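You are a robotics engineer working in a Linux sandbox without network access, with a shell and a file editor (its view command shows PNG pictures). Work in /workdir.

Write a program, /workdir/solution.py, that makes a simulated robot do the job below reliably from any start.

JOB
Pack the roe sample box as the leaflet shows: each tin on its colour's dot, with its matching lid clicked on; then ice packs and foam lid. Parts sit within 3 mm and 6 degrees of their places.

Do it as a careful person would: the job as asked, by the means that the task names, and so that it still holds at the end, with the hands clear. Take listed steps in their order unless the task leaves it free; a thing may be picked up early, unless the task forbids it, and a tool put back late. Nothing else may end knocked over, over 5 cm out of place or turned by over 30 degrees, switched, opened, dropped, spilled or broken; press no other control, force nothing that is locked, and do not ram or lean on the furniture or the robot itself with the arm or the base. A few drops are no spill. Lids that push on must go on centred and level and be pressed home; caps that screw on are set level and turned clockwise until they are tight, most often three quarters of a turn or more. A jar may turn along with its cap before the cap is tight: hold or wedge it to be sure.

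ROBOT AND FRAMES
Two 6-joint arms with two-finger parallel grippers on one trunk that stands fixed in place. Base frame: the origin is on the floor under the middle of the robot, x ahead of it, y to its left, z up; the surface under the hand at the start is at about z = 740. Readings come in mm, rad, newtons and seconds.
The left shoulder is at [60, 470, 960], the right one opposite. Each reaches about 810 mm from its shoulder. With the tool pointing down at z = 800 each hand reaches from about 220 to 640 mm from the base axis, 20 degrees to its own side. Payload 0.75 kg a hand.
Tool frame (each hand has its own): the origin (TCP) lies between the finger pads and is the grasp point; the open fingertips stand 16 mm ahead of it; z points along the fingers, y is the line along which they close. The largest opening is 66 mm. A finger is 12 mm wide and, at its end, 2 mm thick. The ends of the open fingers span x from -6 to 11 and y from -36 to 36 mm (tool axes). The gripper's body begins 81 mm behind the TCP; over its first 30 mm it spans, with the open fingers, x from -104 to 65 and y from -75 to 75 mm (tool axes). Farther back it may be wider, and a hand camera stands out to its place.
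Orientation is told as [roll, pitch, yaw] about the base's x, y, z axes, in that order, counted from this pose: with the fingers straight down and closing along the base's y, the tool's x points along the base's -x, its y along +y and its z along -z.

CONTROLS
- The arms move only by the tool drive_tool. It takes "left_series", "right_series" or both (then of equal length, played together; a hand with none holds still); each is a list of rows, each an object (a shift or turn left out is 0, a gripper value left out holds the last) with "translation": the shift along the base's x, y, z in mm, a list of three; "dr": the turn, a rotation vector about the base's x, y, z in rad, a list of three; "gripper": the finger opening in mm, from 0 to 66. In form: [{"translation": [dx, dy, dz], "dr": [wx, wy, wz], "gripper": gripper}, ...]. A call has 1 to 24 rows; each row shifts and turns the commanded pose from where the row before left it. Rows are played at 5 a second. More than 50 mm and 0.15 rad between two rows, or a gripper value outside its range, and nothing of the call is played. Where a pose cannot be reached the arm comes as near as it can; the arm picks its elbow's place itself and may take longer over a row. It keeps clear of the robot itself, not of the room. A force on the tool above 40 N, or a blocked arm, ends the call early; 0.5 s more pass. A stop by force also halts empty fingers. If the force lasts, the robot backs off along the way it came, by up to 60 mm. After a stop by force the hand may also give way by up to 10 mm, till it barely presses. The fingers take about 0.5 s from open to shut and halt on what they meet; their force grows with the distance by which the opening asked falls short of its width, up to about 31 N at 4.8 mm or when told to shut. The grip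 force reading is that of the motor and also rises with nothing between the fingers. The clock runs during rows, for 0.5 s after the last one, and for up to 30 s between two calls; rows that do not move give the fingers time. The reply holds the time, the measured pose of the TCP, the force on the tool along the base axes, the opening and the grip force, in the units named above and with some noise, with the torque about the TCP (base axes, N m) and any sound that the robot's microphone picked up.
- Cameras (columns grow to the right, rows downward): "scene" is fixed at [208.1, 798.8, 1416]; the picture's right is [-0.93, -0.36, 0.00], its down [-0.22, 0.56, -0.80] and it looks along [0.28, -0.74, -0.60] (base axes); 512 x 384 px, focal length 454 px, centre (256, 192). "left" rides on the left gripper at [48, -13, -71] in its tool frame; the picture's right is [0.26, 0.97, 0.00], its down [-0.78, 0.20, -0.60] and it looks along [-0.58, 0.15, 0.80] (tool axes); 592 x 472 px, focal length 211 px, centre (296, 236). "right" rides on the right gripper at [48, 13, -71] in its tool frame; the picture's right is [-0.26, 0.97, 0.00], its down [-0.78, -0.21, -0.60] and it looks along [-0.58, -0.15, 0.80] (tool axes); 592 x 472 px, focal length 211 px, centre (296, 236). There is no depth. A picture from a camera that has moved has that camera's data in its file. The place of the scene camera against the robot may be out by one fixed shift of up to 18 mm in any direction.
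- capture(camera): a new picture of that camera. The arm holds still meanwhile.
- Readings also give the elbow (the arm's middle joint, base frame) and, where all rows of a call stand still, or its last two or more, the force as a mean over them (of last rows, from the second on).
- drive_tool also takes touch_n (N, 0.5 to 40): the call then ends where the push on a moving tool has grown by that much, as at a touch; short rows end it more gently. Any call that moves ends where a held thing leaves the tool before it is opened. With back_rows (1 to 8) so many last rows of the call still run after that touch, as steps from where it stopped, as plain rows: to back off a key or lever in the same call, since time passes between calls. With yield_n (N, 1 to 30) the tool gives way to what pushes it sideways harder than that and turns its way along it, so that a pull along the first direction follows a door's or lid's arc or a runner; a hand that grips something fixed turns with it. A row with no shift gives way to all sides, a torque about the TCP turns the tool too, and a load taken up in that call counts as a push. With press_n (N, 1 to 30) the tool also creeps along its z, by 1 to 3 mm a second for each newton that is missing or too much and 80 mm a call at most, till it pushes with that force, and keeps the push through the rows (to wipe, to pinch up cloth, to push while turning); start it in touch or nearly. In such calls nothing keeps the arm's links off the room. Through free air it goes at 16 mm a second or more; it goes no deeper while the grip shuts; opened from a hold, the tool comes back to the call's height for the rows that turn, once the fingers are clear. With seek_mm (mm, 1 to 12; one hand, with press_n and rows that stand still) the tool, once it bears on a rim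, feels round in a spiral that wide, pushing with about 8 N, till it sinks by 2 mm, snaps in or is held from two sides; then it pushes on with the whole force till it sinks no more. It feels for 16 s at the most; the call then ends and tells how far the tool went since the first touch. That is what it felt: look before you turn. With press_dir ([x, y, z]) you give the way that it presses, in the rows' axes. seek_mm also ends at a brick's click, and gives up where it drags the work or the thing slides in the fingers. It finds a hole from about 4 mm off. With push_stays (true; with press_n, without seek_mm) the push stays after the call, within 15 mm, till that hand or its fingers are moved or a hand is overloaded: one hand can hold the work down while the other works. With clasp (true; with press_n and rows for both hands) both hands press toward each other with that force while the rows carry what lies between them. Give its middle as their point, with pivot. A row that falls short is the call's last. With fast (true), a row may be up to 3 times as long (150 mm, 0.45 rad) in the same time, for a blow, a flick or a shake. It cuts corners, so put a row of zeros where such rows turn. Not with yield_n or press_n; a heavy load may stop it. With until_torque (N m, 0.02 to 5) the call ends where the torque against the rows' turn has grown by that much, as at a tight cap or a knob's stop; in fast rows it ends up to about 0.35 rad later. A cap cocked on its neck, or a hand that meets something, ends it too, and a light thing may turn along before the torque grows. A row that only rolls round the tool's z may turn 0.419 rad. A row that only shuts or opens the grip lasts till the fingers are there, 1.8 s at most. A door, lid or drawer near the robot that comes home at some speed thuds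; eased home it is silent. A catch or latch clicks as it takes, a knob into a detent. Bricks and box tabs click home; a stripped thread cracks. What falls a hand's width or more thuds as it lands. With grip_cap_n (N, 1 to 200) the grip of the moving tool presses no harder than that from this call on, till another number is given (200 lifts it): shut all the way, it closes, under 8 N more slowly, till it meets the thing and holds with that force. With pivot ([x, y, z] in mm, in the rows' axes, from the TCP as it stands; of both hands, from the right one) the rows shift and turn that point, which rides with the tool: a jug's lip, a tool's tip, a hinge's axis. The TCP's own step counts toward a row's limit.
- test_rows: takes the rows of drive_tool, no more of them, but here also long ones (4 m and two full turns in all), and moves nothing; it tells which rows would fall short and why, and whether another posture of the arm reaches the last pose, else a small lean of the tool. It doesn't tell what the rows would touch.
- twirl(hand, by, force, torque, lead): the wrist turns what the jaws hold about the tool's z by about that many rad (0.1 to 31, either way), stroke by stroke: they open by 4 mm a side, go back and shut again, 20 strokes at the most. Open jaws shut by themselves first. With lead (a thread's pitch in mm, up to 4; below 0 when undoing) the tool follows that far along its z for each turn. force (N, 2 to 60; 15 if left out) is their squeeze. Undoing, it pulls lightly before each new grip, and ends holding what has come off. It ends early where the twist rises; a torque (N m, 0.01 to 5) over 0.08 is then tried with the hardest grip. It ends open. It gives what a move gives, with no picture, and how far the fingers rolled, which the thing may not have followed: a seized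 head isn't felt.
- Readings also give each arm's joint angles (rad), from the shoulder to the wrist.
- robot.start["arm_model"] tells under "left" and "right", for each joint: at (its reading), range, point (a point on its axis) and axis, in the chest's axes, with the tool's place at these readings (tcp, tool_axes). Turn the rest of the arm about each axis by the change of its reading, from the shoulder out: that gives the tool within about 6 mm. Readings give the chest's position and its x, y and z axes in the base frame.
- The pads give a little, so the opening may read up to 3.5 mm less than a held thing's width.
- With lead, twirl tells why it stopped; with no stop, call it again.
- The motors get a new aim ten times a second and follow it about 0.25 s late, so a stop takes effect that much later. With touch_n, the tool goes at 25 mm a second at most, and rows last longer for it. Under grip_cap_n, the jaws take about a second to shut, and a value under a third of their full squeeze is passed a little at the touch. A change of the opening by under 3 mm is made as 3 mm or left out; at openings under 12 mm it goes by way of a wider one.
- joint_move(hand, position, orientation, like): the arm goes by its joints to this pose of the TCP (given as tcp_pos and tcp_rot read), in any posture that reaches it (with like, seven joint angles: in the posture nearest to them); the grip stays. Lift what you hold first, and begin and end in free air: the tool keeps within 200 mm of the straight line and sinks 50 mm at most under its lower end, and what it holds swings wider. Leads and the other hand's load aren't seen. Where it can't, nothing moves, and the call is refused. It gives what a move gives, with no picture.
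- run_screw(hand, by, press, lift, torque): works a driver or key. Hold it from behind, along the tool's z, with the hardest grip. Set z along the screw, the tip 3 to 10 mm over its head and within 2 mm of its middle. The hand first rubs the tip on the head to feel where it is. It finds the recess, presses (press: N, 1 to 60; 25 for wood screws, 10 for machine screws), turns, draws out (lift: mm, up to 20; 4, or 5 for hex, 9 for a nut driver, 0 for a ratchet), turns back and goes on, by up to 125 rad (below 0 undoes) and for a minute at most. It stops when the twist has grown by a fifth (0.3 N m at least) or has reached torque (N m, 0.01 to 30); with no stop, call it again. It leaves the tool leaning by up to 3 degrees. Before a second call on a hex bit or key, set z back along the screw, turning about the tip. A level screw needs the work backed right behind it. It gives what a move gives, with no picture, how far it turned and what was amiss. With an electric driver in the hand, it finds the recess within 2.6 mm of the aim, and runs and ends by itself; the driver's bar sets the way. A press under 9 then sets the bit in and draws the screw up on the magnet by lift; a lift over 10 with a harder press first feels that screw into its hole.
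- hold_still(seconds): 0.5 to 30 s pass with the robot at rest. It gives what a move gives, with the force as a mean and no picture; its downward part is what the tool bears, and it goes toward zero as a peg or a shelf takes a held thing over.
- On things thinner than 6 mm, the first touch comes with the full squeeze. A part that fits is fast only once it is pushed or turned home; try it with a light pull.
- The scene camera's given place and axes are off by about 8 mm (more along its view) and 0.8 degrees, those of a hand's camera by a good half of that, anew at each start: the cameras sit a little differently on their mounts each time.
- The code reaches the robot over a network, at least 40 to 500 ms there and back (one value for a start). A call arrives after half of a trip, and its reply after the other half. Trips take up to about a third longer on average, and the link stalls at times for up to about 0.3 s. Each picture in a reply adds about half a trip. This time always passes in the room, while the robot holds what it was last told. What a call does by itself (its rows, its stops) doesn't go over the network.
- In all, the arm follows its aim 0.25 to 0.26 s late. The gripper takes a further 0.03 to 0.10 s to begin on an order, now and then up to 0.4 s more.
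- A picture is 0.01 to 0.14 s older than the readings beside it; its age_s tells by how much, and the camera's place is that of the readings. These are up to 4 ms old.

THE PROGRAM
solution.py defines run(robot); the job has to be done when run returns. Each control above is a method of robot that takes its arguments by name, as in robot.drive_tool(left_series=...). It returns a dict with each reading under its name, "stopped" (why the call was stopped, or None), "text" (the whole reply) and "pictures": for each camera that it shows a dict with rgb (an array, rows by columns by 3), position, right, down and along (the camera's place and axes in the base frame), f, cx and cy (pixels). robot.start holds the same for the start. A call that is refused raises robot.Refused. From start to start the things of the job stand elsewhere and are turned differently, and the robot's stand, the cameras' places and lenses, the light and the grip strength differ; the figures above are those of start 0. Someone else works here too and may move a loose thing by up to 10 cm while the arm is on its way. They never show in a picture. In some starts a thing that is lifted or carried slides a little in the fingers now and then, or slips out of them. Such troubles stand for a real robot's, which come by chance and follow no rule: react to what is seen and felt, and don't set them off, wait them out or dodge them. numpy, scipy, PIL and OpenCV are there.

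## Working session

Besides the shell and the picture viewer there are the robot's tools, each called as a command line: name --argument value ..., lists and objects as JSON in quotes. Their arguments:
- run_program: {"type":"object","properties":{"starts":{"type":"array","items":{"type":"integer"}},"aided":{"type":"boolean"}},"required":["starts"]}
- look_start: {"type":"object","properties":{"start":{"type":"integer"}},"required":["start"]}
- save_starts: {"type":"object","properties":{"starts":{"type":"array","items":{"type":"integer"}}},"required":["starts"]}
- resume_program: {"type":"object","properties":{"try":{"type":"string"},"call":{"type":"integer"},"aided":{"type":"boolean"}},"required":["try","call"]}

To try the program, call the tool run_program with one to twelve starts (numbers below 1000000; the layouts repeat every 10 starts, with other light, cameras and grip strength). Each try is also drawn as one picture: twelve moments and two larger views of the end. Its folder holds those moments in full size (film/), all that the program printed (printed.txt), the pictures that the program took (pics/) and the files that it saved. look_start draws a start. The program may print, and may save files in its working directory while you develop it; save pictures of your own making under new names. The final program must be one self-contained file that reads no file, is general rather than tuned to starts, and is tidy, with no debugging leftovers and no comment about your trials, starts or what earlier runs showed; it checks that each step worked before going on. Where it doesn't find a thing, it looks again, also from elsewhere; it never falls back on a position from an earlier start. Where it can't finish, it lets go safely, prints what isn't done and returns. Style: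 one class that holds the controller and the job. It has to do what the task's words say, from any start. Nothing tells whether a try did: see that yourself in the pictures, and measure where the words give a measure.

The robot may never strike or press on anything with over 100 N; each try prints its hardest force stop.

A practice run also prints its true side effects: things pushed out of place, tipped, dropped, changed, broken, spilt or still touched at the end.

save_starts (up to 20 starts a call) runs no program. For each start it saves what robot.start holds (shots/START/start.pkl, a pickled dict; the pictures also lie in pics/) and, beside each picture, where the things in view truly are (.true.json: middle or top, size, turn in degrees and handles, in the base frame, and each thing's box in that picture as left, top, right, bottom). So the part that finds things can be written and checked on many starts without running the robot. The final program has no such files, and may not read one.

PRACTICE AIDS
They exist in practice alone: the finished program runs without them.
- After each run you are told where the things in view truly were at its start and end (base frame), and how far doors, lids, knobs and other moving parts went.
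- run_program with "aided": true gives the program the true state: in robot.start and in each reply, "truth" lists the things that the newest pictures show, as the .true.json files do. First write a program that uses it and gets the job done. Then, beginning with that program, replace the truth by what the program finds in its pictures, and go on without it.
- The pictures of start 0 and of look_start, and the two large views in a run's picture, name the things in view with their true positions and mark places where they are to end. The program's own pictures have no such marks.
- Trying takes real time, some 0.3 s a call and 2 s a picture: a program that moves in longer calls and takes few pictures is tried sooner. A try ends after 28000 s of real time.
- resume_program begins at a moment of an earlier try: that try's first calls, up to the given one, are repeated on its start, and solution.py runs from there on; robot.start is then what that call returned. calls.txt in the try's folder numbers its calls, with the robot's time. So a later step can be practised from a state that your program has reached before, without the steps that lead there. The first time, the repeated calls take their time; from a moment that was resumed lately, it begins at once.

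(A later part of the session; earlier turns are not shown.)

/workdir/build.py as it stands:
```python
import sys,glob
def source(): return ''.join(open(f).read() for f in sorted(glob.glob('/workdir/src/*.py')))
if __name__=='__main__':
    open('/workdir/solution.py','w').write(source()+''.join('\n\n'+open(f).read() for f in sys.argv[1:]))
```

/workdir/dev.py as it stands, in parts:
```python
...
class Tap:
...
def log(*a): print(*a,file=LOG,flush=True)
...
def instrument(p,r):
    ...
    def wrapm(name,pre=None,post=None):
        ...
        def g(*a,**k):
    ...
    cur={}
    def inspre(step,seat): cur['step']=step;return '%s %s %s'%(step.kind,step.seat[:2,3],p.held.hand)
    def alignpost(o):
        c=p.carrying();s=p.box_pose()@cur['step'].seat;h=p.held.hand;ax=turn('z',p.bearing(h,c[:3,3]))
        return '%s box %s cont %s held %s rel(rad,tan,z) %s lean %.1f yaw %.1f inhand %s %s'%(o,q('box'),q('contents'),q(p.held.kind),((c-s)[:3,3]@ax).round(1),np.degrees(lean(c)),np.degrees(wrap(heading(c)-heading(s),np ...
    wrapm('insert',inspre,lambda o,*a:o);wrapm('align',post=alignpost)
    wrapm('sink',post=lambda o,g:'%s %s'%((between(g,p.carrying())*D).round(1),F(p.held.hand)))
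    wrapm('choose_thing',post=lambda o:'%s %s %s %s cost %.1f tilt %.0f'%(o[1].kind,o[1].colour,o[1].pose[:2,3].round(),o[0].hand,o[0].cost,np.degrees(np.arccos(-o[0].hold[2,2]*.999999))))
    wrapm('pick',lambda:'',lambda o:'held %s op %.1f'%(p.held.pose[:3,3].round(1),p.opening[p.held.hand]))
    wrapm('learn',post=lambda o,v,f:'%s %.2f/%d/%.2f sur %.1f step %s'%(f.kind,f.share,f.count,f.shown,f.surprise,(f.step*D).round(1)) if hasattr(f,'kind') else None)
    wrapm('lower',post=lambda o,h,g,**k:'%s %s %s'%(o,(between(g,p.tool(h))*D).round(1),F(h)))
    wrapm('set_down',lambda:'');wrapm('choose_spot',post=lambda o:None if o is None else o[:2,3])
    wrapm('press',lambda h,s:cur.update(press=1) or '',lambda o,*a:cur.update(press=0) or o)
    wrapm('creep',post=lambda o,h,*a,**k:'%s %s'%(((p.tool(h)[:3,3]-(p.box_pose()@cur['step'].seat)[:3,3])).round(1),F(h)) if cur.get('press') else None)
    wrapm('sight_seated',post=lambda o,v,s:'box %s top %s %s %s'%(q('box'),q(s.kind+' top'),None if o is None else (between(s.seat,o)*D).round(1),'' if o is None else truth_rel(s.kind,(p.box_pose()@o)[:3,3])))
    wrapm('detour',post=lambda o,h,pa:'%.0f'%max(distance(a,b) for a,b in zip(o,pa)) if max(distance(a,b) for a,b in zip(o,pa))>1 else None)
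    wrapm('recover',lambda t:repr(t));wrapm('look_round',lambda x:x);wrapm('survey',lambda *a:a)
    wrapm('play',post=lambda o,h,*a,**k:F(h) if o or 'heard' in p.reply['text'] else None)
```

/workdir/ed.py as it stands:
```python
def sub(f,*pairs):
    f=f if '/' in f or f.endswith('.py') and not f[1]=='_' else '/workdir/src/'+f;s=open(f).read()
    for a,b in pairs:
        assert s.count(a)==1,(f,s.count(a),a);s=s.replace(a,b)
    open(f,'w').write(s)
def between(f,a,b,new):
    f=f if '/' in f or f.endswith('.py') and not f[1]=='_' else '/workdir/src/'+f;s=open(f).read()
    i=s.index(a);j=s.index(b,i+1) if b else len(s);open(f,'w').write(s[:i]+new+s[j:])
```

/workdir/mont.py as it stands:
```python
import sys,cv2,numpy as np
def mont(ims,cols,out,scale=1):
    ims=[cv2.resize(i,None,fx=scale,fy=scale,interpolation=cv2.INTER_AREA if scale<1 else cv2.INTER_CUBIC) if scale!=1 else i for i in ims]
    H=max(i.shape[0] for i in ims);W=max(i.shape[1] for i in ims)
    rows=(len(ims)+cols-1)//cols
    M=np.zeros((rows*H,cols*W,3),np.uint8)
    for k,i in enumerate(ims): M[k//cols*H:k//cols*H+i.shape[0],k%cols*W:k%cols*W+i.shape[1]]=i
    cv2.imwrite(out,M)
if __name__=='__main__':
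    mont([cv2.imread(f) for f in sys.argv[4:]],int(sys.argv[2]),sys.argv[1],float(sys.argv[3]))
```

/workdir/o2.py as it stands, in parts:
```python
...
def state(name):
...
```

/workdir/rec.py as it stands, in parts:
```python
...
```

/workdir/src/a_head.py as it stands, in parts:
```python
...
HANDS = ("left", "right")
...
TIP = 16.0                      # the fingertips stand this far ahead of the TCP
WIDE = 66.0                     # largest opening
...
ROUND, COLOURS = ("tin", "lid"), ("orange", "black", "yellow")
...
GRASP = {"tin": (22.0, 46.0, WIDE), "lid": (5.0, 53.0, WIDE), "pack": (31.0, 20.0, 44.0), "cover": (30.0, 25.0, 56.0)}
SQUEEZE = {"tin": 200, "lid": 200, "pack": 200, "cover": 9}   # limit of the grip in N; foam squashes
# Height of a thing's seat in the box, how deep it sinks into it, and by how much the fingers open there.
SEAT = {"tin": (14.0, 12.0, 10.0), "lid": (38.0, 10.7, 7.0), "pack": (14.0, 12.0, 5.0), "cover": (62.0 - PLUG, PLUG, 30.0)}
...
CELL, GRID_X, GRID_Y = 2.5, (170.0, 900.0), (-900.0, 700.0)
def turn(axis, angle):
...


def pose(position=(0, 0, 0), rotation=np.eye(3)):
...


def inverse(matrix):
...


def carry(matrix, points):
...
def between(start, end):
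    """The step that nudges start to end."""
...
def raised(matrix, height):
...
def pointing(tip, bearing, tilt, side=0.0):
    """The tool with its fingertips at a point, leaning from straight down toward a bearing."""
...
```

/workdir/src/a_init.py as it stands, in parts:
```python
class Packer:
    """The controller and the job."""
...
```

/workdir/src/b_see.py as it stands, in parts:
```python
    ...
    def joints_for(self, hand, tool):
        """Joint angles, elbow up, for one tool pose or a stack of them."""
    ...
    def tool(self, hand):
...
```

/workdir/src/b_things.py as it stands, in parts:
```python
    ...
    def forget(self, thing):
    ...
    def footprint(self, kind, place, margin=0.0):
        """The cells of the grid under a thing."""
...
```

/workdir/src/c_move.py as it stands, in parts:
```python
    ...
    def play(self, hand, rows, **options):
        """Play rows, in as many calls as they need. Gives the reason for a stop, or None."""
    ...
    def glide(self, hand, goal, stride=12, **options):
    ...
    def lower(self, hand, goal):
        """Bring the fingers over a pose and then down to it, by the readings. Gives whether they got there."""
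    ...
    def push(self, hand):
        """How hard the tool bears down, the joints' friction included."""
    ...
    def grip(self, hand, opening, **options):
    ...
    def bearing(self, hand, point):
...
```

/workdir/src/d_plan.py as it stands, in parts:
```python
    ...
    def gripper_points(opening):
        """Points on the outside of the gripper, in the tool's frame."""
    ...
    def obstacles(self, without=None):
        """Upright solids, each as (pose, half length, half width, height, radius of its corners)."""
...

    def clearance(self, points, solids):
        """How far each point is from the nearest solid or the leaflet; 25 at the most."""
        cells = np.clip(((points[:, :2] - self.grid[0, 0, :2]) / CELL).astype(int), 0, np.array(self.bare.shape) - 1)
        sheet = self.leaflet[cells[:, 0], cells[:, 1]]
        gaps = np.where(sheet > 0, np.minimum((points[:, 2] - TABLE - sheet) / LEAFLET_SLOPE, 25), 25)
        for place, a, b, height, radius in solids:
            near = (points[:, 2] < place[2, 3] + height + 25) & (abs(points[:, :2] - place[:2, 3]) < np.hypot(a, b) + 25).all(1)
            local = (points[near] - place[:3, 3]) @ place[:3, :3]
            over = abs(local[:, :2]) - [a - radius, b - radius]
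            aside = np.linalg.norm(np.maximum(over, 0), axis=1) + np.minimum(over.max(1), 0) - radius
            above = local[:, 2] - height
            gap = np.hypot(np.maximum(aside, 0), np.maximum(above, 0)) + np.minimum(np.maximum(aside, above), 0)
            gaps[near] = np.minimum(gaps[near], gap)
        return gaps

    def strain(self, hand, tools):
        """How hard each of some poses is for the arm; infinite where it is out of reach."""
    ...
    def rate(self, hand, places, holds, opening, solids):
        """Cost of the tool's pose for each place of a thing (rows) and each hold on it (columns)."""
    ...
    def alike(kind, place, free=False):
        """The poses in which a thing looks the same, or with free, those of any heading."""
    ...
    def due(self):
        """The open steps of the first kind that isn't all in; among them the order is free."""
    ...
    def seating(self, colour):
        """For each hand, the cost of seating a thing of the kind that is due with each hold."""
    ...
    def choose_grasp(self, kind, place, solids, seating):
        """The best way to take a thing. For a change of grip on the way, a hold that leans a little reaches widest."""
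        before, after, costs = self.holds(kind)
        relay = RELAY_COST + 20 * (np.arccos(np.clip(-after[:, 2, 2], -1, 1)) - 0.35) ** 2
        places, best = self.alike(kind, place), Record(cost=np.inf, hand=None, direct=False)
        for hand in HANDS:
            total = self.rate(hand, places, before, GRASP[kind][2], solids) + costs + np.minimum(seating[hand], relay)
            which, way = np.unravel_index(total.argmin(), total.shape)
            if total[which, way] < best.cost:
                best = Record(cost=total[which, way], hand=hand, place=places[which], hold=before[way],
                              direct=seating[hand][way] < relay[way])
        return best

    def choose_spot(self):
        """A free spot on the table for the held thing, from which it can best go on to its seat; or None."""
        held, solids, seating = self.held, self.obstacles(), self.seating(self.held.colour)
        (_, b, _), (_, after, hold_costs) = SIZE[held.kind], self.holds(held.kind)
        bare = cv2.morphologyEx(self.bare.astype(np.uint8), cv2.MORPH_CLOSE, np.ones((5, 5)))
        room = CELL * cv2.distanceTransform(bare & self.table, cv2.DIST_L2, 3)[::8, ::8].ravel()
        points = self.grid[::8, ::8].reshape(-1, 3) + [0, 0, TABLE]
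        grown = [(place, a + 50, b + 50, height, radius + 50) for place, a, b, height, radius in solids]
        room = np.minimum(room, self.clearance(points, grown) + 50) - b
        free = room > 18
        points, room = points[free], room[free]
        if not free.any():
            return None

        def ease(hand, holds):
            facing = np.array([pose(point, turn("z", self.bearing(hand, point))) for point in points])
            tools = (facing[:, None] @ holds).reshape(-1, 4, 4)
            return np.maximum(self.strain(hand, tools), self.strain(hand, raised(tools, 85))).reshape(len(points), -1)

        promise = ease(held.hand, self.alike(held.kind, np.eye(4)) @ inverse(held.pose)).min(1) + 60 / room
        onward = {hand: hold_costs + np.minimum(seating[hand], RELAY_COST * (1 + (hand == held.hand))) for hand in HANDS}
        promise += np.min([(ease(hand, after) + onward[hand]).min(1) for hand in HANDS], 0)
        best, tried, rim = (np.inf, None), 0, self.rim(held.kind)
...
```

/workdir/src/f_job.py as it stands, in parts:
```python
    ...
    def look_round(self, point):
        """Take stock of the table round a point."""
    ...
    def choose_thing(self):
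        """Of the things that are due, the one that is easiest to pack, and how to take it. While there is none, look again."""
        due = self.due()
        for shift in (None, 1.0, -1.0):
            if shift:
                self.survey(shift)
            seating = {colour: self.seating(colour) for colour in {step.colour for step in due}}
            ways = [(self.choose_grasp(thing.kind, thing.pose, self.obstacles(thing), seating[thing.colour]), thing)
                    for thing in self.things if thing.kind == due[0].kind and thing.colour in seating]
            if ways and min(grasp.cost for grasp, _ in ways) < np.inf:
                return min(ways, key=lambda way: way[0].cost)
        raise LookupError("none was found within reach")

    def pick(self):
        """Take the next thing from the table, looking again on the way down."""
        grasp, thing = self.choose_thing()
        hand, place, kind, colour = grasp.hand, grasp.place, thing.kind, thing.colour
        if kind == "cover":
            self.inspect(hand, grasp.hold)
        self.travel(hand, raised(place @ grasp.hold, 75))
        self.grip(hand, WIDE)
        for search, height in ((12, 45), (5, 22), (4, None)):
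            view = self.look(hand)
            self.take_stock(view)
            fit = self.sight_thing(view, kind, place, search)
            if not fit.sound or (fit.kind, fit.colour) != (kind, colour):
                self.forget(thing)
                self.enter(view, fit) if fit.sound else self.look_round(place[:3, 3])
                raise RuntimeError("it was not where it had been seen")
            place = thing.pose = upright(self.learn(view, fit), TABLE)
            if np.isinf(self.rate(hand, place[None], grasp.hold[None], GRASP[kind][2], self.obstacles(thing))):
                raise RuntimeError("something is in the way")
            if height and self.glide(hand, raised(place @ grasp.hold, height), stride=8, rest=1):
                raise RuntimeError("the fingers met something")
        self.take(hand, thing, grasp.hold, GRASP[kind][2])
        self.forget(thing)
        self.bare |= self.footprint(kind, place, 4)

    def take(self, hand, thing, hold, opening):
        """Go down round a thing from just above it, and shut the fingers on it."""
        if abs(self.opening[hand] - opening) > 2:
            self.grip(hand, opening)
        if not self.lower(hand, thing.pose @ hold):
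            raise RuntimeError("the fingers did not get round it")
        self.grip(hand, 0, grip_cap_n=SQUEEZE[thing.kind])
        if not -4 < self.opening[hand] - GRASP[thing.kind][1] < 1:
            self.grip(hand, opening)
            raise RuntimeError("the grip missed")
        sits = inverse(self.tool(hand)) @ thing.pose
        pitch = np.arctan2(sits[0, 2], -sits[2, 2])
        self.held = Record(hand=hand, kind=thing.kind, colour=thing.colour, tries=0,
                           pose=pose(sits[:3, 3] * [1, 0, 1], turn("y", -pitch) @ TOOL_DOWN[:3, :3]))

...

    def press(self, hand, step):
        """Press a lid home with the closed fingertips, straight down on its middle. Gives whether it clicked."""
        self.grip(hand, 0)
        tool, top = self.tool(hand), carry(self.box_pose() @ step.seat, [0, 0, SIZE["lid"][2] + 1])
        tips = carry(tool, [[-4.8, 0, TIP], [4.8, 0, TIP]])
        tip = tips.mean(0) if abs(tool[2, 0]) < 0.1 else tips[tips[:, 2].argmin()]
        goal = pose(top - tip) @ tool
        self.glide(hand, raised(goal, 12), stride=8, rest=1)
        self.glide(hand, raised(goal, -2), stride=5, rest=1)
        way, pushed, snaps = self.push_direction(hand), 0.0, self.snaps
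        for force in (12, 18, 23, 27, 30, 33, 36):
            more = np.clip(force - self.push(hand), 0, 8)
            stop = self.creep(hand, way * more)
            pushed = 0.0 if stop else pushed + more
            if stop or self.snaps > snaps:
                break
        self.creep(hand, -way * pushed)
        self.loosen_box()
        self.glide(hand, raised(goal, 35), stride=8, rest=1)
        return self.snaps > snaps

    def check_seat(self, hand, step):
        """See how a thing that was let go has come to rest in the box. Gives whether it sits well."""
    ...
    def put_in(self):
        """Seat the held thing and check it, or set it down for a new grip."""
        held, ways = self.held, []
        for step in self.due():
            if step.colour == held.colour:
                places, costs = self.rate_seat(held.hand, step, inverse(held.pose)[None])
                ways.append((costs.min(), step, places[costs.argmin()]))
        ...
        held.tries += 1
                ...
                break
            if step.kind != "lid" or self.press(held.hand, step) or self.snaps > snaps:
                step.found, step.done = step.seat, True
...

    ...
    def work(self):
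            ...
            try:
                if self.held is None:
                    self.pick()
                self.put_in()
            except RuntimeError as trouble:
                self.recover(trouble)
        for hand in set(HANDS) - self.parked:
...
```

View /workdir/v/a.png

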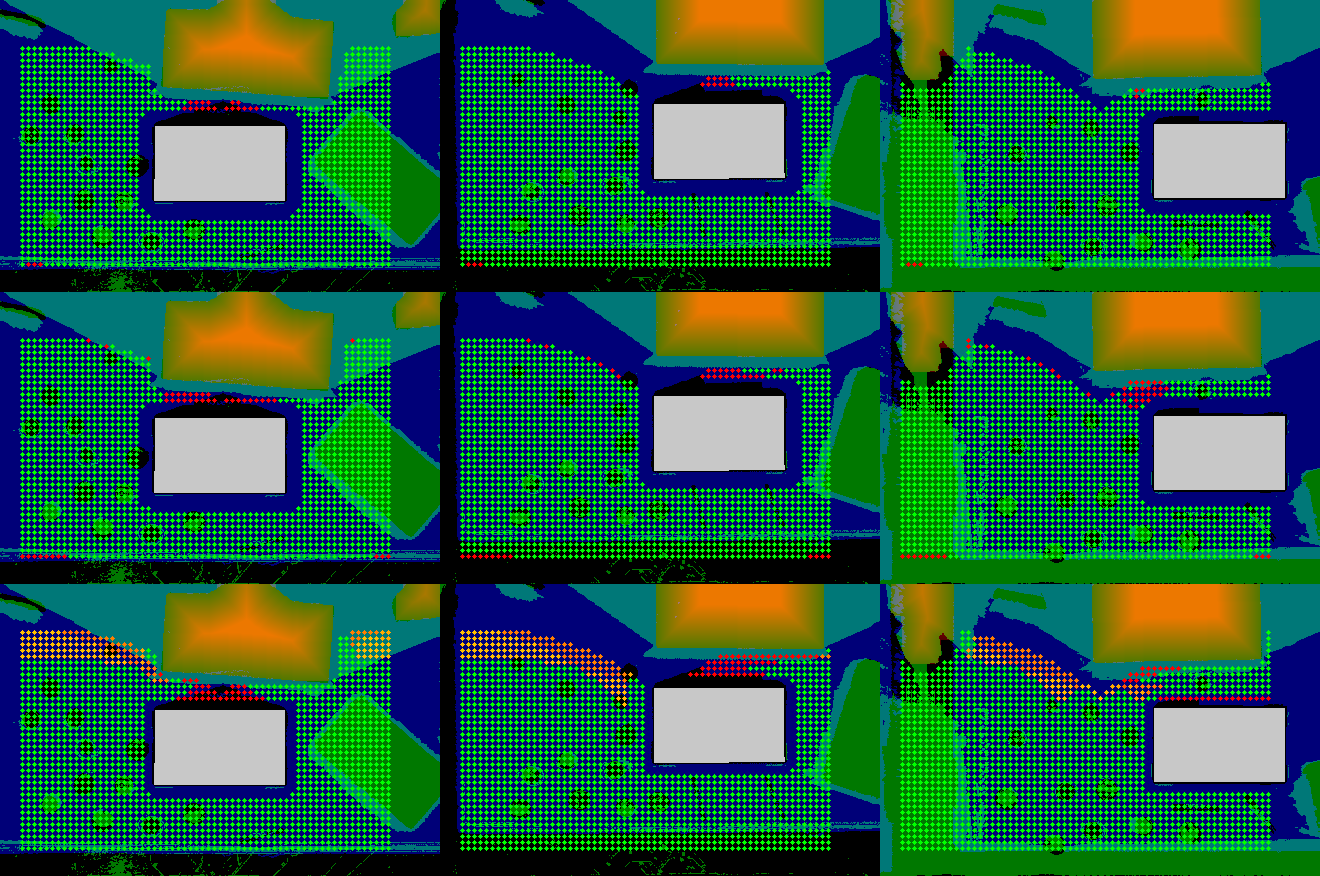

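```bash
cd /workdir && cat > /tmp/e.py <<'E'
from ed import *
sub('a_head.py',('# Height of a thing\'s seat','''# Where a fingertip bears on a thing to draw it along its -x, so that it neither swerves nor tips.
DRAW = {"tin": (20.0, 0.0, 34.0), "lid": (0.0, 0.0, 12.0), "pack": (-42.0, 0.0, 40.0), "cover": (-120.0, 0.0, 22.0)}
# Height of a thing\'s seat'''))
sub('d_plan.py',('''place=places[which], hold=before[way],
                              direct=seating[hand][way] < relay[way])
        return best
''','''place=places[which], hold=before[way],
                              opening=GRASP[kind][2], draw=0, direct=seating[hand][way] < relay[way])
        return best

    def choose_draw(self, kind, place, solids, seating):
        """The best way to draw a thing with a fingertip to where it can be taken."""
        best = Record(cost=np.inf)
        for start in self.alike(kind, place):
            tip = carry(start, DRAW[kind])
            holds = {hand: inverse(start) @ np.array([pointing(tip, self.bearing(hand, tip) + twist, tilt, side)
                                                      for twist in np.radians(np.arange(-40, 41, 10))
                                                      for tilt in np.radians(np.arange(10, 61, 5)) for side in (-0.2, 0, 0.2)])
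                     for hand in HANDS}
            costs = {hand: 0 for hand in HANDS}
            for length in range(0, 220, 20):
                end = start @ pose([-length, 0, 0])
                costs = {hand: np.maximum(costs[hand], self.rate(hand, end[None], holds[hand], 0, solids)[0]) for hand in HANDS}
                hand = min(HANDS, key=lambda one: costs[one].min())
                cost, rim = costs[hand].min() + length / 20, carry(end, self.rim(kind))
                if cost >= best.cost or self.clearance(rim, solids).min() < 6 or not self.table[self.cells(rim)].all():
                    break
                cost += self.choose_grasp(kind, end, solids, seating).cost
                if cost < best.cost:
                    best = Record(cost=cost, hand=hand, place=start, hold=holds[hand][costs[hand].argmin()], opening=0, draw=length)
        return best
'''),
('''        cells = np.clip(((points[:, :2] - self.grid[0, 0, :2]) / CELL).astype(int), 0, np.array(self.bare.shape) - 1)
        sheet = self.leaflet[cells[:, 0], cells[:, 1]]
''','''        sheet = self.leaflet[self.cells(points)]
'''),
('''    def clearance(self''','''    def cells(self, points):
        """The cells of the grid under some points, as an index."""
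        return tuple(np.clip(((points[:, :2] - self.grid[0, 0, :2]) / CELL).astype(int), 0, np.array(self.bare.shape) - 1).T)

    def clearance(self'''))
between('f_job.py','''            ways = [(self.choose_grasp''','''        raise LookupError("none was''','''            for choose in (self.choose_grasp, self.choose_draw):
                ways = [(choose(thing.kind, thing.pose, self.obstacles(thing), seating[thing.colour]), thing)
                        for thing in self.things if thing.kind == due[0].kind and thing.colour in seating]
                if any(grasp.cost < np.inf for grasp, _ in ways):
                    return min(ways, key=lambda way: way[0].cost)
''')
sub('f_job.py',('''grasp.hold[None], GRASP[kind][2], self.obstacles(thing))):
                raise RuntimeError("something is in the way")
''','''grasp.hold[None], grasp.opening, self.obstacles(thing))):
                raise RuntimeError("something is in the way")
            if height == 22 and grasp.opening < WIDE:
                self.grip(hand, grasp.opening)
'''),
('''        self.take(hand, thing, grasp.hold, GRASP[kind][2])
        self.forget(thing)
        self.bare |= self.footprint(kind, place, 4)
''','''        if grasp.draw:
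            self.draw(hand, thing, grasp.hold, grasp.draw)
        else:
            self.take(hand, thing, grasp.hold, grasp.opening)
            self.forget(thing)
            self.bare |= self.footprint(kind, place, 4)

    def draw(self, hand, thing, hold, length):
        """Bear on a thing with the closed fingertips from just above it, and draw it along the table."""
        tips = carry(thing.pose @ hold, [[-4.8, 0, TIP], [4.8, 0, TIP]])
        if not self.lower(hand, pose(tips.mean(0) - tips[tips[:, 2].argmin()] + [0, 0, 2]) @ thing.pose @ hold):
            raise RuntimeError("the fingers did not get onto it")
        bear, count = {"press_n": 4, "press_dir": [0, 0, -1]}, int(length / 8)
        self.play(hand, [{}] * 6, **bear)
        self.play(hand, [{"translation": (-thing.pose[:3, 0] * length / count).tolist()}] * count + [{}], **bear)
        self.glide(hand, raised(self.tool(hand), 60), stride=8, rest=1)
        thing.pose, thing.weight = thing.pose @ pose([-length, 0, 0]), 0.01
        self.look_round(thing.pose[:3, 3])
'''),
('''        if abs(self.opening[hand] - opening) > 2:
            self.grip(hand, opening)
        if not self.lower''','''        if not self.lower'''),
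('''                if self.held is None:
                    self.pick()
                self.put_in()
''','''                if self.held is None:
                    self.pick()
                if self.held:
                    self.put_in()
'''),
('''    def press(self, hand, step):
        """Press a lid home with the closed fingertips, straight down on its middle. Gives whether it clicked."""
''','''    def press(self, hand, step, clicked):
        """Press a lid home with the closed fingertips, straight down on its middle; gently if it has clicked already."""
'''),
('''        for force in (12, 18, 23, 27, 30, 33, 36):
            more = np.clip(force - self.push(hand), 0, 8)
''','''        for force in (12, 18, 23) if clicked else (12, 18, 23, 27, 30, 33, 36):
            more = np.clip(force - np.linalg.norm(self.reply[hand + "_wrist_force"]) * (self.push(hand) > 0), 0, 8)
'''),
('''        return self.snaps > snaps

    def check''','''        return clicked or self.snaps > snaps

    def check'''),
('self.press(held.hand, step) or self.snaps > snaps:','self.press(held.hand, step, self.snaps > snaps):'))
sub('dev.py',("wrapm('press',lambda h,s:cur.update(press=1) or ''","wrapm('draw',lambda h,t,ho,l:(h,l));wrapm('press',lambda h,s,c:cur.update(press=1) or c"),
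 ("lambda o:'held %s op %.1f'%(p.held.pose[:3,3].round(1),p.opening[p.held.hand])","lambda o:p.held and 'held %s op %.1f'%(p.held.pose[:3,3].round(1),p.opening[p.held.hand])"))
E
PYTHONPATH=/workdir python3 /tmp/e.py; grep -h -A9 " press $" runs/016_start3/log.txt runs/016_start9/log.txt | cut -c1-120 | head -120
cat > g5.py <<'E'
from o2 import *
p=state(3)
for s in p.steps[:12]: s.done=True;s.found=s.seat
p.things=[t for t in p.things if t.kind not in ROUND and not(t.kind=='pack' and t.pose[0,3]<500)]
t0=time.time();g,th=p.choose_thing();print(time.time()-t0,g.cost,g.hand,g.draw);T=g.place@g.hold;print(T,p.joints_for(g.hand,T),p.clearance(carry(T,p.gripper_points(0)),p.obstacles(th)).min())
e=g.place@pose([-g.draw,0,0]);g2=p.choose_grasp('pack',e,p.obstacles(th),p.seating(None));print(e[:3,3],g2.cost,g2.hand,g2.direct,g2.hold)
E
python3 g5.py
```

```text
301 press 
305   creep [ 3.  -1.9 29.7] F[10. -9. 12.] op0.0  
306   creep [ 2.1 -1.5 29.3] F[  9. -10.  18.] op0.0  
307   play F[ 10. -10.  24.] op0.0  heard: snap
307   creep [ 2.  -1.4 28.3] F[ 10. -10.  24.] op0.0  heard: snap
308   creep [ 2.  -1.2 29.2] F[-12.  12.   3.] op0.0  
309   press True
309 pick 
309   choose_thing lid black [397. 238.] left cost 3.4 tilt 15
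313   learn lid 0.99/149/1.00 sur 0.5 step [-0.1 -0.6  0.   0.1  0.2 -0.1]
--
339 press 
343   creep [ 0.7 -1.8 29.4] F[ 10. -13.  12.] op0.0  
344   creep [ 0.1 -0.9 29.3] F[ 10. -12.  18.] op0.0  
345   play F[ 11. -13.  26.] op0.0  heard: snap
345   creep [-0.4 -0.6 28.2] F[ 11. -13.  26.] op0.0  heard: snap
346   creep [ 0.1 -0.7 29.2] F[-13.  17.   1.] op0.0  
347   press True
347 pick 
347   choose_thing lid orange [307. 292.] left cost 3.4 tilt 20
351   learn lid 0.95/143/1.00 sur 0.7 step [ 1.4 -0.2 -0.4  0.2 -0.2  0.1]
--
376 press 
380   creep [-0.8 -0.4 29.3] F[ 7. -6. 12.] op0.0  
381   creep [-2.   0.4 28.3] F[10. -9. 16.] op0.0  
382   play F[ 10. -10.  27.] op0.0  heard: snap
382   creep [-1.8  0.7 27.6] F[ 10. -10.  27.] op0.0  heard: snap
383   creep [-1.1  0.7 29. ] F[-14.  12.   4.] op0.0  
384   press True
384 pick 
384   choose_thing lid black [344. 420.] left cost 4.5 tilt 30
388   learn lid 0.99/149/1.00 sur 1.1 step [ 3.3 -0.1 -0.1 -0.4 -0.  -0.4]
--
415 press 
419   creep [-1.9  1.5 28.9] F[ 11. -12.  12.] op0.0  
420   creep [-2.6  2.2 28.5] F[ 12. -12.  19.] op0.0  
421   creep [-2.9  2.3 28. ] F[ 12. -11.  25.] op0.0  
422   creep [-2.9  2.3 27.9] F[ 13. -13.  27.] op0.0  
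423   creep [-3.1  2.4 27.6] F[ 16. -16.  30.] op0.0  
424   play F[-3.  3.  1.] op0.0 stopped in row 2 (left hand): the force on the tool passed its limit at 41 N (the readin
424   creep [-1.6  2.9 29.3] F[-3.  3.  1.] op0.0 stopped in row 2 (left hand): the force on the tool passed its limit a
425   creep [-1.6  2.9 29.3] F[-2.  2.  1.] op0.0  
426   press False
--
456 press 
460   play F[ 12. -11.   9.] op0.0  heard: snap
460   creep [-2.8  4.9 27.8] F[ 12. -11.   9.] op0.0  heard: snap
461   creep [-3.6  5.7 28.6] F[-16.  16.   4.] op0.0  
462   press True
462 pick 
462   choose_thing lid yellow [400. 338.] left cost 6.6 tilt 30
466   learn lid 0.93/139/1.00 sur 0.7 step [ 0.2  0.2 -0.1  0.3 -0.   0.4]
468   learn lid 0.93/140/1.00 sur 0.7 step [-0.1  0.2 -0.   0.3 -0.1  0.2]
470   learn lid 0.84/126/1.00 sur 0.6 step [-0.2  0.   0.2  0.1 -0.1  0.1]
--
495 press 
499   creep [-6.4  3.4 28.6] F[  9. -14.  12.] op0.0  
500   play F[ 10. -13.  18.] op0.0  heard: snap
500   creep [-6.9  3.9 27.5] F[ 10. -13.  18.] op0.0  heard: snap
501   creep [-6.5  2.9 28.6] F[-11.  19.   4.] op0.0  
502   press True
502 pick 
502   choose_thing pack None [ 269. -106.] right cost 3.4 tilt 10
507   learn pack 0.84/94/1.00 sur 0.7 step [ 0.4  1.1 -0.8 -0.1  0.   0.3]
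509   learn pack 0.94/105/1.00 sur 0.2 step [-0.1 -0.2  0.  -0.1 -0.  -0.1]
--
398 press 
402   creep [-0.2 -0.9 29.9] F[ 7.  6. 12.] op0.0  
403   creep [-1.1 -1.1 29.3] F[ 7.  6. 18.] op0.0  
404   play F[10.  8. 23.] op0.0  heard: snap
404   creep [-1.6 -1.8 28.6] F[10.  8. 23.] op0.0  heard: snap
405   creep [-0.1 -0.5 29.3] F[-13. -12.   8.] op0.0  
406   press True
406 pick 
406   choose_thing lid black [340.  84.] right cost 2.3 tilt 25
410   learn lid 0.95/143/1.00 sur 1.2 step [ 0.4 -0.7  0.6 -0.3  0.3 -0.1]
--
435 press 
439   creep [-2.3 -0.3 29.2] F[ 8.  4. 12.] op0.0  
440   creep [-4.  -1.2 28.6] F[12.  6. 16.] op0.0  
441   play F[12.  6. 26.] op0.0  heard: snap
441   creep [-3.8 -1.8 27.8] F[12.  6. 26.] op0.0  heard: snap
442   creep [-3.6 -1.2 28.8] F[-15.  -9.   4.] op0.0  
443   press True
443 pick 
443   choose_thing lid yellow [521.  85.] left cost 12.8 tilt 20
448   learn lid 0.96/144/1.00 sur 0.7 step [ 0.  -0.9  0.4  0.1  0.2  0.6]
--
496 press 
500   creep [ 2.   0.9 29.4] F[ 7.  2. 14.] op0.0  
501   creep [ 1.9  0.9 29.4] F[ 7.  4. 17.] op0.0  
502   creep [ 1.4  0.9 29.2] F[ 8.  5. 22.] op0.0  
503   creep [ 1.3  0.7 29.1] F[10.  5. 28.] op0.0  
504   creep [ 1.2  0.4 29. ] F[10.  6. 31.] op0.0  
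505   creep [ 1.1  0.4 29. ] F[10.  6. 33.] op0.0  
506   creep [ 1.1  0.2 28.9] F[11.  6. 36.] op0.0  
507   creep [ 1.   0.4 29.9] F[-8. -5.  8.] op0.0  
508   press False
--
558 press 
562   creep [ 3.7  0.3 28.9] F[ 8.  5. 13.] op0.0  
563   creep [ 3.3  0.1 28.9] F[ 8.  7. 17.] op0.0  
564   play F[10.  8. 22.] op0.0  heard: snap
564   creep [ 2.6 -0.5 27.9] F[10.  8. 22.] op0.0  heard: snap
565   creep [ 3.4 -0.2 28.3] F[-13.  -9.   5.] op0.0  
566   press True
566 pick 
566   choose_thing lid orange [359. 200.] left cost 13.1 tilt 15
571   learn lid 0.95/143/1.00 sur 0.3 step [ 0.7 -1.  -0.2 -0.   0.1  0.7]
--
619 press 
623   creep [-1.9 -2.1 29. ] F[11.  7. 10.] op0.0  
624   creep [-2.4 -2.4 28.5] F[10.  6. 19.] op0.0  
625   creep [-2.4 -2.5 28.3] F[11.  8. 23.] op0.0  
626   creep [-3.1 -2.9 28. ] F[16. 11. 26.] op0.0  
627   creep [-3.1 -3.1 27.6] F[14. 10. 32.] op0.0  
628   creep [-2.9 -3.3 27.5] F[16. 11. 33.] op0.0  
629   play F[-7. -4.  1.] op0.2 stopped in row 2 (right hand): the force on the tool passed its limit at 42 N (the readi
629   creep [-2.7 -3.4 28.9] F[-7. -4.  1.] op0.2 stopped in row 2 (right hand): the force on the tool passed its limit 
630   creep [-2.9 -3.5 28.9] F[-8. -3.  2.] op0.0  
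2.1747238636016846 20.756000368858057 left 180
[[ -0.52   0.83   0.22 610.56]
 [  0.58   0.53  -0.62  57.06]
 [ -0.63  -0.2   -0.75 792.01]
 [  0.     0.     0.     1.  ]] [-0.52  1.13  0.74 -0.65  0.79  0.77] 0.8975492978655595
[601.61 184.53 740.  ] 5.532638825011338 left True [[-0.91  0.    0.42 -6.76]
 [ 0.    1.    0.    0.  ]
 [-0.42  0.   -0.91 45.5 ]
 [ 0.    0.    0.    1.  ]]
```

```bash
cd /workdir && cat > /tmp/e.py <<'E'
from ed import *
sub('f_job.py',('''more = np.clip(force - np.linalg.norm(self.reply[hand + "_wrist_force"]) * (self.push(hand) > 0), 0, 8)''','''more = np.clip(min(force - self.push(hand), 37 - np.linalg.norm(self.reply[hand + "_wrist_force"])), 0, 8)'''))
E
PYTHONPATH=/workdir python3 /tmp/e.py; cat >> g5.py <<'E'
S=p.obstacles(th);P=p.gripper_points(0);gp=p.clearance(carry(T,P),S);o=np.argsort(gp)[:6];print(np.c_[P[o],carry(T,P)[o],gp[o]])
import itertools
for hand,start in zip(HANDS,(g.place,g.place@pose(rotation=turn('z',np.pi)))):
  for cx in (-42,-50):
    tip=carry(start,[cx,0,40]);R=[]
    for tw,ti,si in itertools.product(range(-60,61,10),range(10,66,5),range(-30,31,10)):
        t=pointing(tip,p.bearing(hand,tip)+np.radians(tw),np.radians(ti),np.radians(si));J=p.joints_for(hand,t)
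        if J[2]>0.5 and np.isfinite(p.strain(hand,t)): R.append((p.clearance(carry(t,P),S).min(),p.strain(hand,t),tw,ti,si,*J))
    print(hand,cx);print(np.array(sorted(R)[::-1][:6]))
E
python3 g5.py
```

```text
2.1819229125976562 20.756000368858057 left 180
[[ -0.52   0.83   0.22 610.56]
 [  0.58   0.53  -0.62  57.06]
 [ -0.63  -0.2   -0.75 792.01]
 [  0.     0.     0.     1.  ]] [-0.52  1.13  0.74 -0.65  0.79  0.77] 0.8975492978655595
[601.61 184.53 740.  ] 5.532638825011338 left True [[-0.91  0.    0.42 -6.76]
 [ 0.    1.    0.    0.  ]
 [-0.42  0.   -0.91 45.5 ]
 [ 0.    0.    0.    1.  ]]
[[ 60.    24.   -68.   584.25 146.7  800.5    0.9 ]
 [ 60.     8.   -68.   571.04 138.24 803.68   1.68]
 [ 13.2  -18.4  -24.   583.25  69.9  805.37   3.37]
 [ 24.4   -5.6  -40.   584.49  93.09 807.78   5.92]
 [ 18.8   -4.   -24.   592.22  80.74 798.98   9.05]
 [ 10.26 -12.8  -10.   592.47  62.44 795.6    9.34]]
left -42
[[  6.25   4.09 -60.    30.    20.    -0.55   1.16   0.64  -0.46   0.87   1.46]
 [  5.89   4.16   0.    30.   -20.    -0.54   1.17   0.62  -0.47   0.89   0.23]
 [  5.46   3.18  40.    15.   -30.    -0.58   1.14   0.67  -0.33   0.83  -0.53]
 [  4.84   2.43 -10.    35.   -10.    -0.56   1.11   0.75  -0.43   0.76   0.44]
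 [  4.69   3.42 -10.    30.     0.    -0.62   1.14   0.64  -0.14   0.85   0.27]
 [  4.49   4.83  40.    20.   -20.    -0.64   1.18   0.56  -0.04   0.92  -0.73]]
left -50
[[  6.7    4.01 -10.    30.   -10.    -0.56   1.16   0.61  -0.35   0.92   0.36]
 [  6.53   3.77  10.    25.   -30.    -0.51   1.17   0.65  -0.59   0.91   0.11]
 [  6.5    3.76  10.    25.   -20.    -0.56   1.16   0.62  -0.35   0.91  -0.02]
 [  6.48   4.75  10.    25.   -10.    -0.61   1.18   0.55  -0.12   0.96  -0.14]
 [  6.42   3.9   20.    20.   -30.    -0.52   1.17   0.63  -0.5    0.91  -0.1 ]
 [  6.04   3.54 -20.    30.     0.    -0.58   1.15   0.63  -0.26   0.89   0.53]]
right -42
[[  8.44   4.61 -50.    15.    30.     0.62   1.18   0.59   0.18   0.82   0.81]
 [  7.31   4.41  50.    30.   -20.     0.59   1.17   0.62   0.33   0.8   -1.2 ]
 [  7.05   2.84   0.    35.    10.     0.6    1.13   0.7    0.27   0.71  -0.15]
 [  6.5    2.85 -20.    30.    20.     0.62   1.13   0.7    0.2    0.71   0.29]
 [  6.04   2.02 -10.    35.    20.     0.59   1.1    0.8    0.38   0.61  -0.02]
 [  5.86   2.92  40.    30.   -20.     0.62   1.13   0.71   0.18   0.7   -0.93]]
right -50
[[ 10.72   3.46 -20.    25.    30.     0.54   1.16   0.67   0.49   0.79   0.11]
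 [  9.99   3.33 -10.    30.    20.     0.57   1.15   0.66   0.35   0.79   0.01]
 [  9.2    3.33 -10.    30.    30.     0.52   1.16   0.69   0.62   0.78  -0.14]
 [  8.73   3.43 -50.    15.    30.     0.61   1.15   0.66   0.19   0.78   0.8 ]
 [  8.27   4.04 -10.    30.    10.     0.63   1.17   0.6    0.1    0.83   0.15]
 [  8.21   3.94 -30.    25.    20.     0.63   1.16   0.61   0.09   0.82   0.54]]
```

```bash
cd /workdir && cat > /tmp/e.py <<'E'
from ed import *
between('d_plan.py','            holds = {hand: inverse(start)','            costs = {hand: 0','''            holds = {hand: inverse(start) @ np.array([pointing(tip, self.bearing(hand, tip) + twist, tilt, side)
                                                      for twist, tilt, side in leans]) for hand in HANDS}
''')
sub('d_plan.py',('''        best = Record(cost=np.inf)
        for start''','''        leans = np.radians(np.mgrid[-40:41:20, 15:61:5, -30:31:10].reshape(3, -1).T)
        best = Record(cost=np.inf)
        for start'''))
sub('a_head.py',('(-42.0, 0.0, 40.0)','(-48.0, 0.0, 40.0)'))
E
PYTHONPATH=/workdir python3 /tmp/e.py; sed -i '/^import itertools/,$d' g5.py; cat >> g5.py <<'E'
for L in range(0,g.draw+1,20):
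    t=g.place@pose([-L,0,0])@g.hold;print(L,p.clearance(carry(t,P),S).min().round(1),p.joints_for(g.hand,t),p.clearance(carry(g.place@pose([-L,0,0]),p.rim('pack')),S).min().round(1))
E
python3 g5.py
```

```text
2.241025924682617 19.32054054523865 left 180
[[ -0.93   0.25   0.27 609.17]
 [  0.06   0.83  -0.56  61.97]
 [ -0.37  -0.5   -0.78 792.56]
 [  0.     0.     0.     1.  ]] [-0.54  1.09  0.82 -0.53  0.73 -0.05] 3.073910689958994
[601.61 184.53 740.  ] 5.532638825011338 left True [[-0.91  0.    0.42 -6.76]
 [ 0.    1.    0.    0.  ]
 [-0.42  0.   -0.91 45.5 ]
 [ 0.    0.    0.    1.  ]]
[[ 18.8    4.   -24.   586.2   79.83 802.51   3.07]
 [ 25.    75.   -72.   585.36 165.75 802.42   4.13]
 [ 18.8   -4.   -24.   584.18  73.2  806.51   4.63]
 [ 16.56  24.8  -40.   589.19 105.82 805.49   6.9 ]
 [ 25.    60.   -72.   581.56 153.33 809.92   7.92]
 [ 13.9   -2.6  -10.   592.89  66.26 796.62   9.75]]
0 3.1 [-0.54  1.09  0.82 -0.53  0.73 -0.05] 19.3
20 1.3 [-0.51  1.03  0.93 -0.58  0.69  0.03] 17.5
40 0.5 [-0.48  0.98  1.03 -0.63  0.67  0.11] 15.6
60 0.5 [-0.45  0.94  1.11 -0.68  0.65  0.19] 13.8
80 0.5 [-0.42  0.91  1.18 -0.73  0.64  0.26] 11.9
100 1.7 [-0.39  0.88  1.25 -0.77  0.64  0.34] 10.2
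120 13.6 [-0.35  0.85  1.3  -0.81  0.64  0.4 ] 11.0
140 25.0 [-0.32  0.82  1.35 -0.84  0.64  0.47] 10.5
160 25.0 [-0.28  0.8   1.4  -0.87  0.65  0.53] 10.2
180 25.0 [-0.24  0.78  1.44 -0.89  0.66  0.59] 11.0
```

```bash
cd /workdir && cat > x6.py <<'E'
def run(robot):
    import traceback
    r=Tap(robot);p=Packer(r);instrument(p,r)
    ls=p.list_steps
    def l(): ls();p.steps=p.steps[12:]
    p.list_steps=l
    pl=p.play
    def play(h,rows,**k):
        o=pl(h,rows,**k)
        if 'press_n' in k: log(r.n,'  pressplay',carry(p.tool(h),[0,0,TIP]).round(1),r.last[h+'_wrist_force'],o)
        return o
    p.play=play
    try: p.work()
    except Exception as e: log(traceback.format_exc());print(r.n,repr(e))
    print(r.n,'done',sum(s.done for s in p.steps))
E
python3 build.py dev.py x6.py && python3 -c "import solution" && rm -f log.txt
```

```text
(no output)
```

run_program --starts '[3]' --aided true

```text
start 3: the program ran to its end; ended at 294 s after 165 calls; force stops 0; side effects: rb ice1 is still touched; rb ice1 does not stay where it was left; picture: runs/020_start3/film.png
truly, at the start (base frame, mm): orange roe tin middle [567.0, 360.0, 757.0], turned -89.0 degrees; orange roe tin middle [643.0, 422.0, 757.0], turned -177.0 degrees; black roe tin middle [495.0, 331.0, 757.0], turned 146.0 degrees; black roe tin middle [731.0, 272.0, 757.0], turned -8.0 degrees; yellow roe tin middle [564.0, 471.0, 757.0], turned 108.0 degrees; yellow roe tin middle [301.0, 168.0, 757.0], turned -118.0 degrees; small ice pack middle [275.0, -104.0, 760.0], turned 105.0 degrees; small ice pack middle [623.0, 6.0, 760.0], turned -85.0 degrees; foam box lid middle [458.0, -408.0, 762.0], turned -131.0 degrees; orange tin lid middle [310.0, 293.0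, 746.0], turned 178.0 degrees; orange tin lid middle [329.0, 63.0, 746.0], turned 107.0 degrees; black tin lid middle [350.0, 421.0, 746.0], turned -12.0 degrees; black tin lid middle [400.0, 239.0, 746.0], turned -98.0 degrees; yellow tin lid middle [488.0, 207.0, 746.0], turned 84.0 degrees; yellow tin lid middle [403.0, 339.0, 746.0], turned -21.0 degrees; foam sample box middle [495.0, 0.0, 771.0], turned -90.0 degrees
truly, at the end (base frame, mm): orange roe tin middle [567.0, 360.0, 757.0], turned -89.0 degrees; orange roe tin middle [643.0, 422.0, 757.0], turned -177.0 degrees; black roe tin middle [495.0, 331.0, 757.0], turned 146.0 degrees; black roe tin middle [731.0, 272.0, 757.0], turned -8.0 degrees; yellow roe tin middle [564.0, 471.0, 757.0], turned 108.0 degrees; yellow roe tin middle [301.0, 168.0, 757.0], turned -118.0 degrees; small ice pack middle [495.0, -123.0, 774.0], turned 0.0 degrees; small ice pack middle [489.0, 107.0, 836.0], turned 0.0 degrees; foam box lid middle [458.0, -408.0, 762.0], turned -131.0 degrees; orange tin lid middle [310.0, 293.0, 746.0], turned 178.0 degrees; orange tin lid middle [329.0, 63.0, 746.0], turned 107.0 degrees; black tin lid middle [350.0, 421.0, 746.0], turned -12.0 degrees; black tin lid middle [400.0, 239.0, 746.0], turned -98.0 degrees; yellow tin lid middle [488.0, 207.0, 746.0], turned 84.0 degrees; yellow tin lid middle [403.0, 339.0, 746.0], turned -21.0 degrees; foam sample box middle [495.0, 0.0, 771.0], turned -90.0 degrees
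165 ValueError('need at least one array to concatenate')
165 done 1
```

```bash
cd /workdir && sed -n '/choose_thing pack None \[6/,$p' runs/020_start3/log.txt | cut -c1-170 | head -50; python3 rec.py 020_start3 3 0.7 113 116 118 121 127 129
```

```text
108   choose_thing pack None [618.   5.] left cost 19.4 tilt 38
112   learn pack 0.77/57/0.66 sur 0.6 step [ 0.4 -0.5 -0.7  0.2 -0.   1.1]
114   learn pack 0.80/59/0.66 sur 0.1 step [ 0.6 -0.5  0.1 -0.  -0.  -0.3]
117   learn pack 0.77/48/0.55 sur 0.2 step [ 0.1 -0.   0.1 -0.   0.  -0.2]
117 draw ('left', 180)
121   lower True [ 1.5  0.2  0.5  0.  -0.1 -0.2] F[-20.  12.   6.] op0.0  
122   pressplay [622.8  50.  783.9] [-17.3, 9.5, 9.4] None
123   pressplay [607.2 208.7 783.7] [11.0, -6.0, 8.2] None
124 look_round [601.3  183.17 740.  ]
130 pick 
130   choose_thing pack None [600. 175.] left cost 6.4 tilt 25
133   learn pack 0.82/66/0.71 sur 0.8 step [ 0.1  0.8 -0.6 -0.  -0.2 -0.5]
135   learn pack 0.85/72/0.76 sur 0.6 step [ 0.  -0.9 -0.6  0.   0.  -0.1]
138   learn pack 0.88/80/0.81 sur 0.2 step [ 0.   0.3  0.2 -0.   0.  -0. ]
141   lower True [-2.6  0.9 -3.7  0.  -0.1 -0. ] F[-12.   5.   4.] op43.9  
142   pick held [10.3  0.  41.3] op 19.7
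142 set_down 
142   choose_spot [310. -40.]
147   sink [-0.7  3.1 -2.2  0.1  0.1  0.4] F[-2.  4.  3.] op19.3  
148   sink [ 0.8  0.5  0.7  0.1 -0.1  0.5] F[-6. 13.  6.] op19.3  
149   sink [ 2.1 -1.9  4.4 -0.3 -0.2  0.5] F[-7. 13.  9.] op19.3  
151 pick 
151   choose_thing pack None [312. -42.] left cost 3.0 tilt 15
154   learn pack 0.95/89/0.84 sur 0.9 step [ 0.1  0.4 -0.9  0.2  0.  -0.3]
156   learn pack 0.87/91/0.94 sur 0.5 step [-0.3 -0.3  0.4 -0.   0.  -0.1]
159   learn pack 0.90/101/1.00 sur 1.2 step [ 0.1  0.   0.9  0.3 -0.1  0.1]
161   lower True [-0.  -0.3  0.3  0.1  0.3 -0.2] F[-4.  5.  5.] op44.1  
162   pick held [ 8.4  0.  45.8] op 19.1
162 insert pack [-122.    0.] left
165 insert RAISED ValueError('need at least one array to concatenate')
Traceback (most recent call last):
  File "solution.py", line 1496, in run
    try: p.work()
         ~~~~~~^^
  File "solution.py", line 1404, in work
    self.put_in()
    ~~~~~~~~~~~^^
  File "solution.py", line 1350, in put_in
    if not self.insert(step, seat):
           ~~~~~~~~~~~^^^^^^^^^^^^
  File "solution.py", line 1436, in g
    try: o=f(*a,**k)
           ~^^^^^^^^
  File "solution.py", line 1277, in insert
    self.align()
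    ~~~~~~~~~~^^
  File "solution.py", line 1436, in g
    try: o=f(*a,**k)
           ~^^^^^^^^
  File "solution.py", line 1259, in align
```

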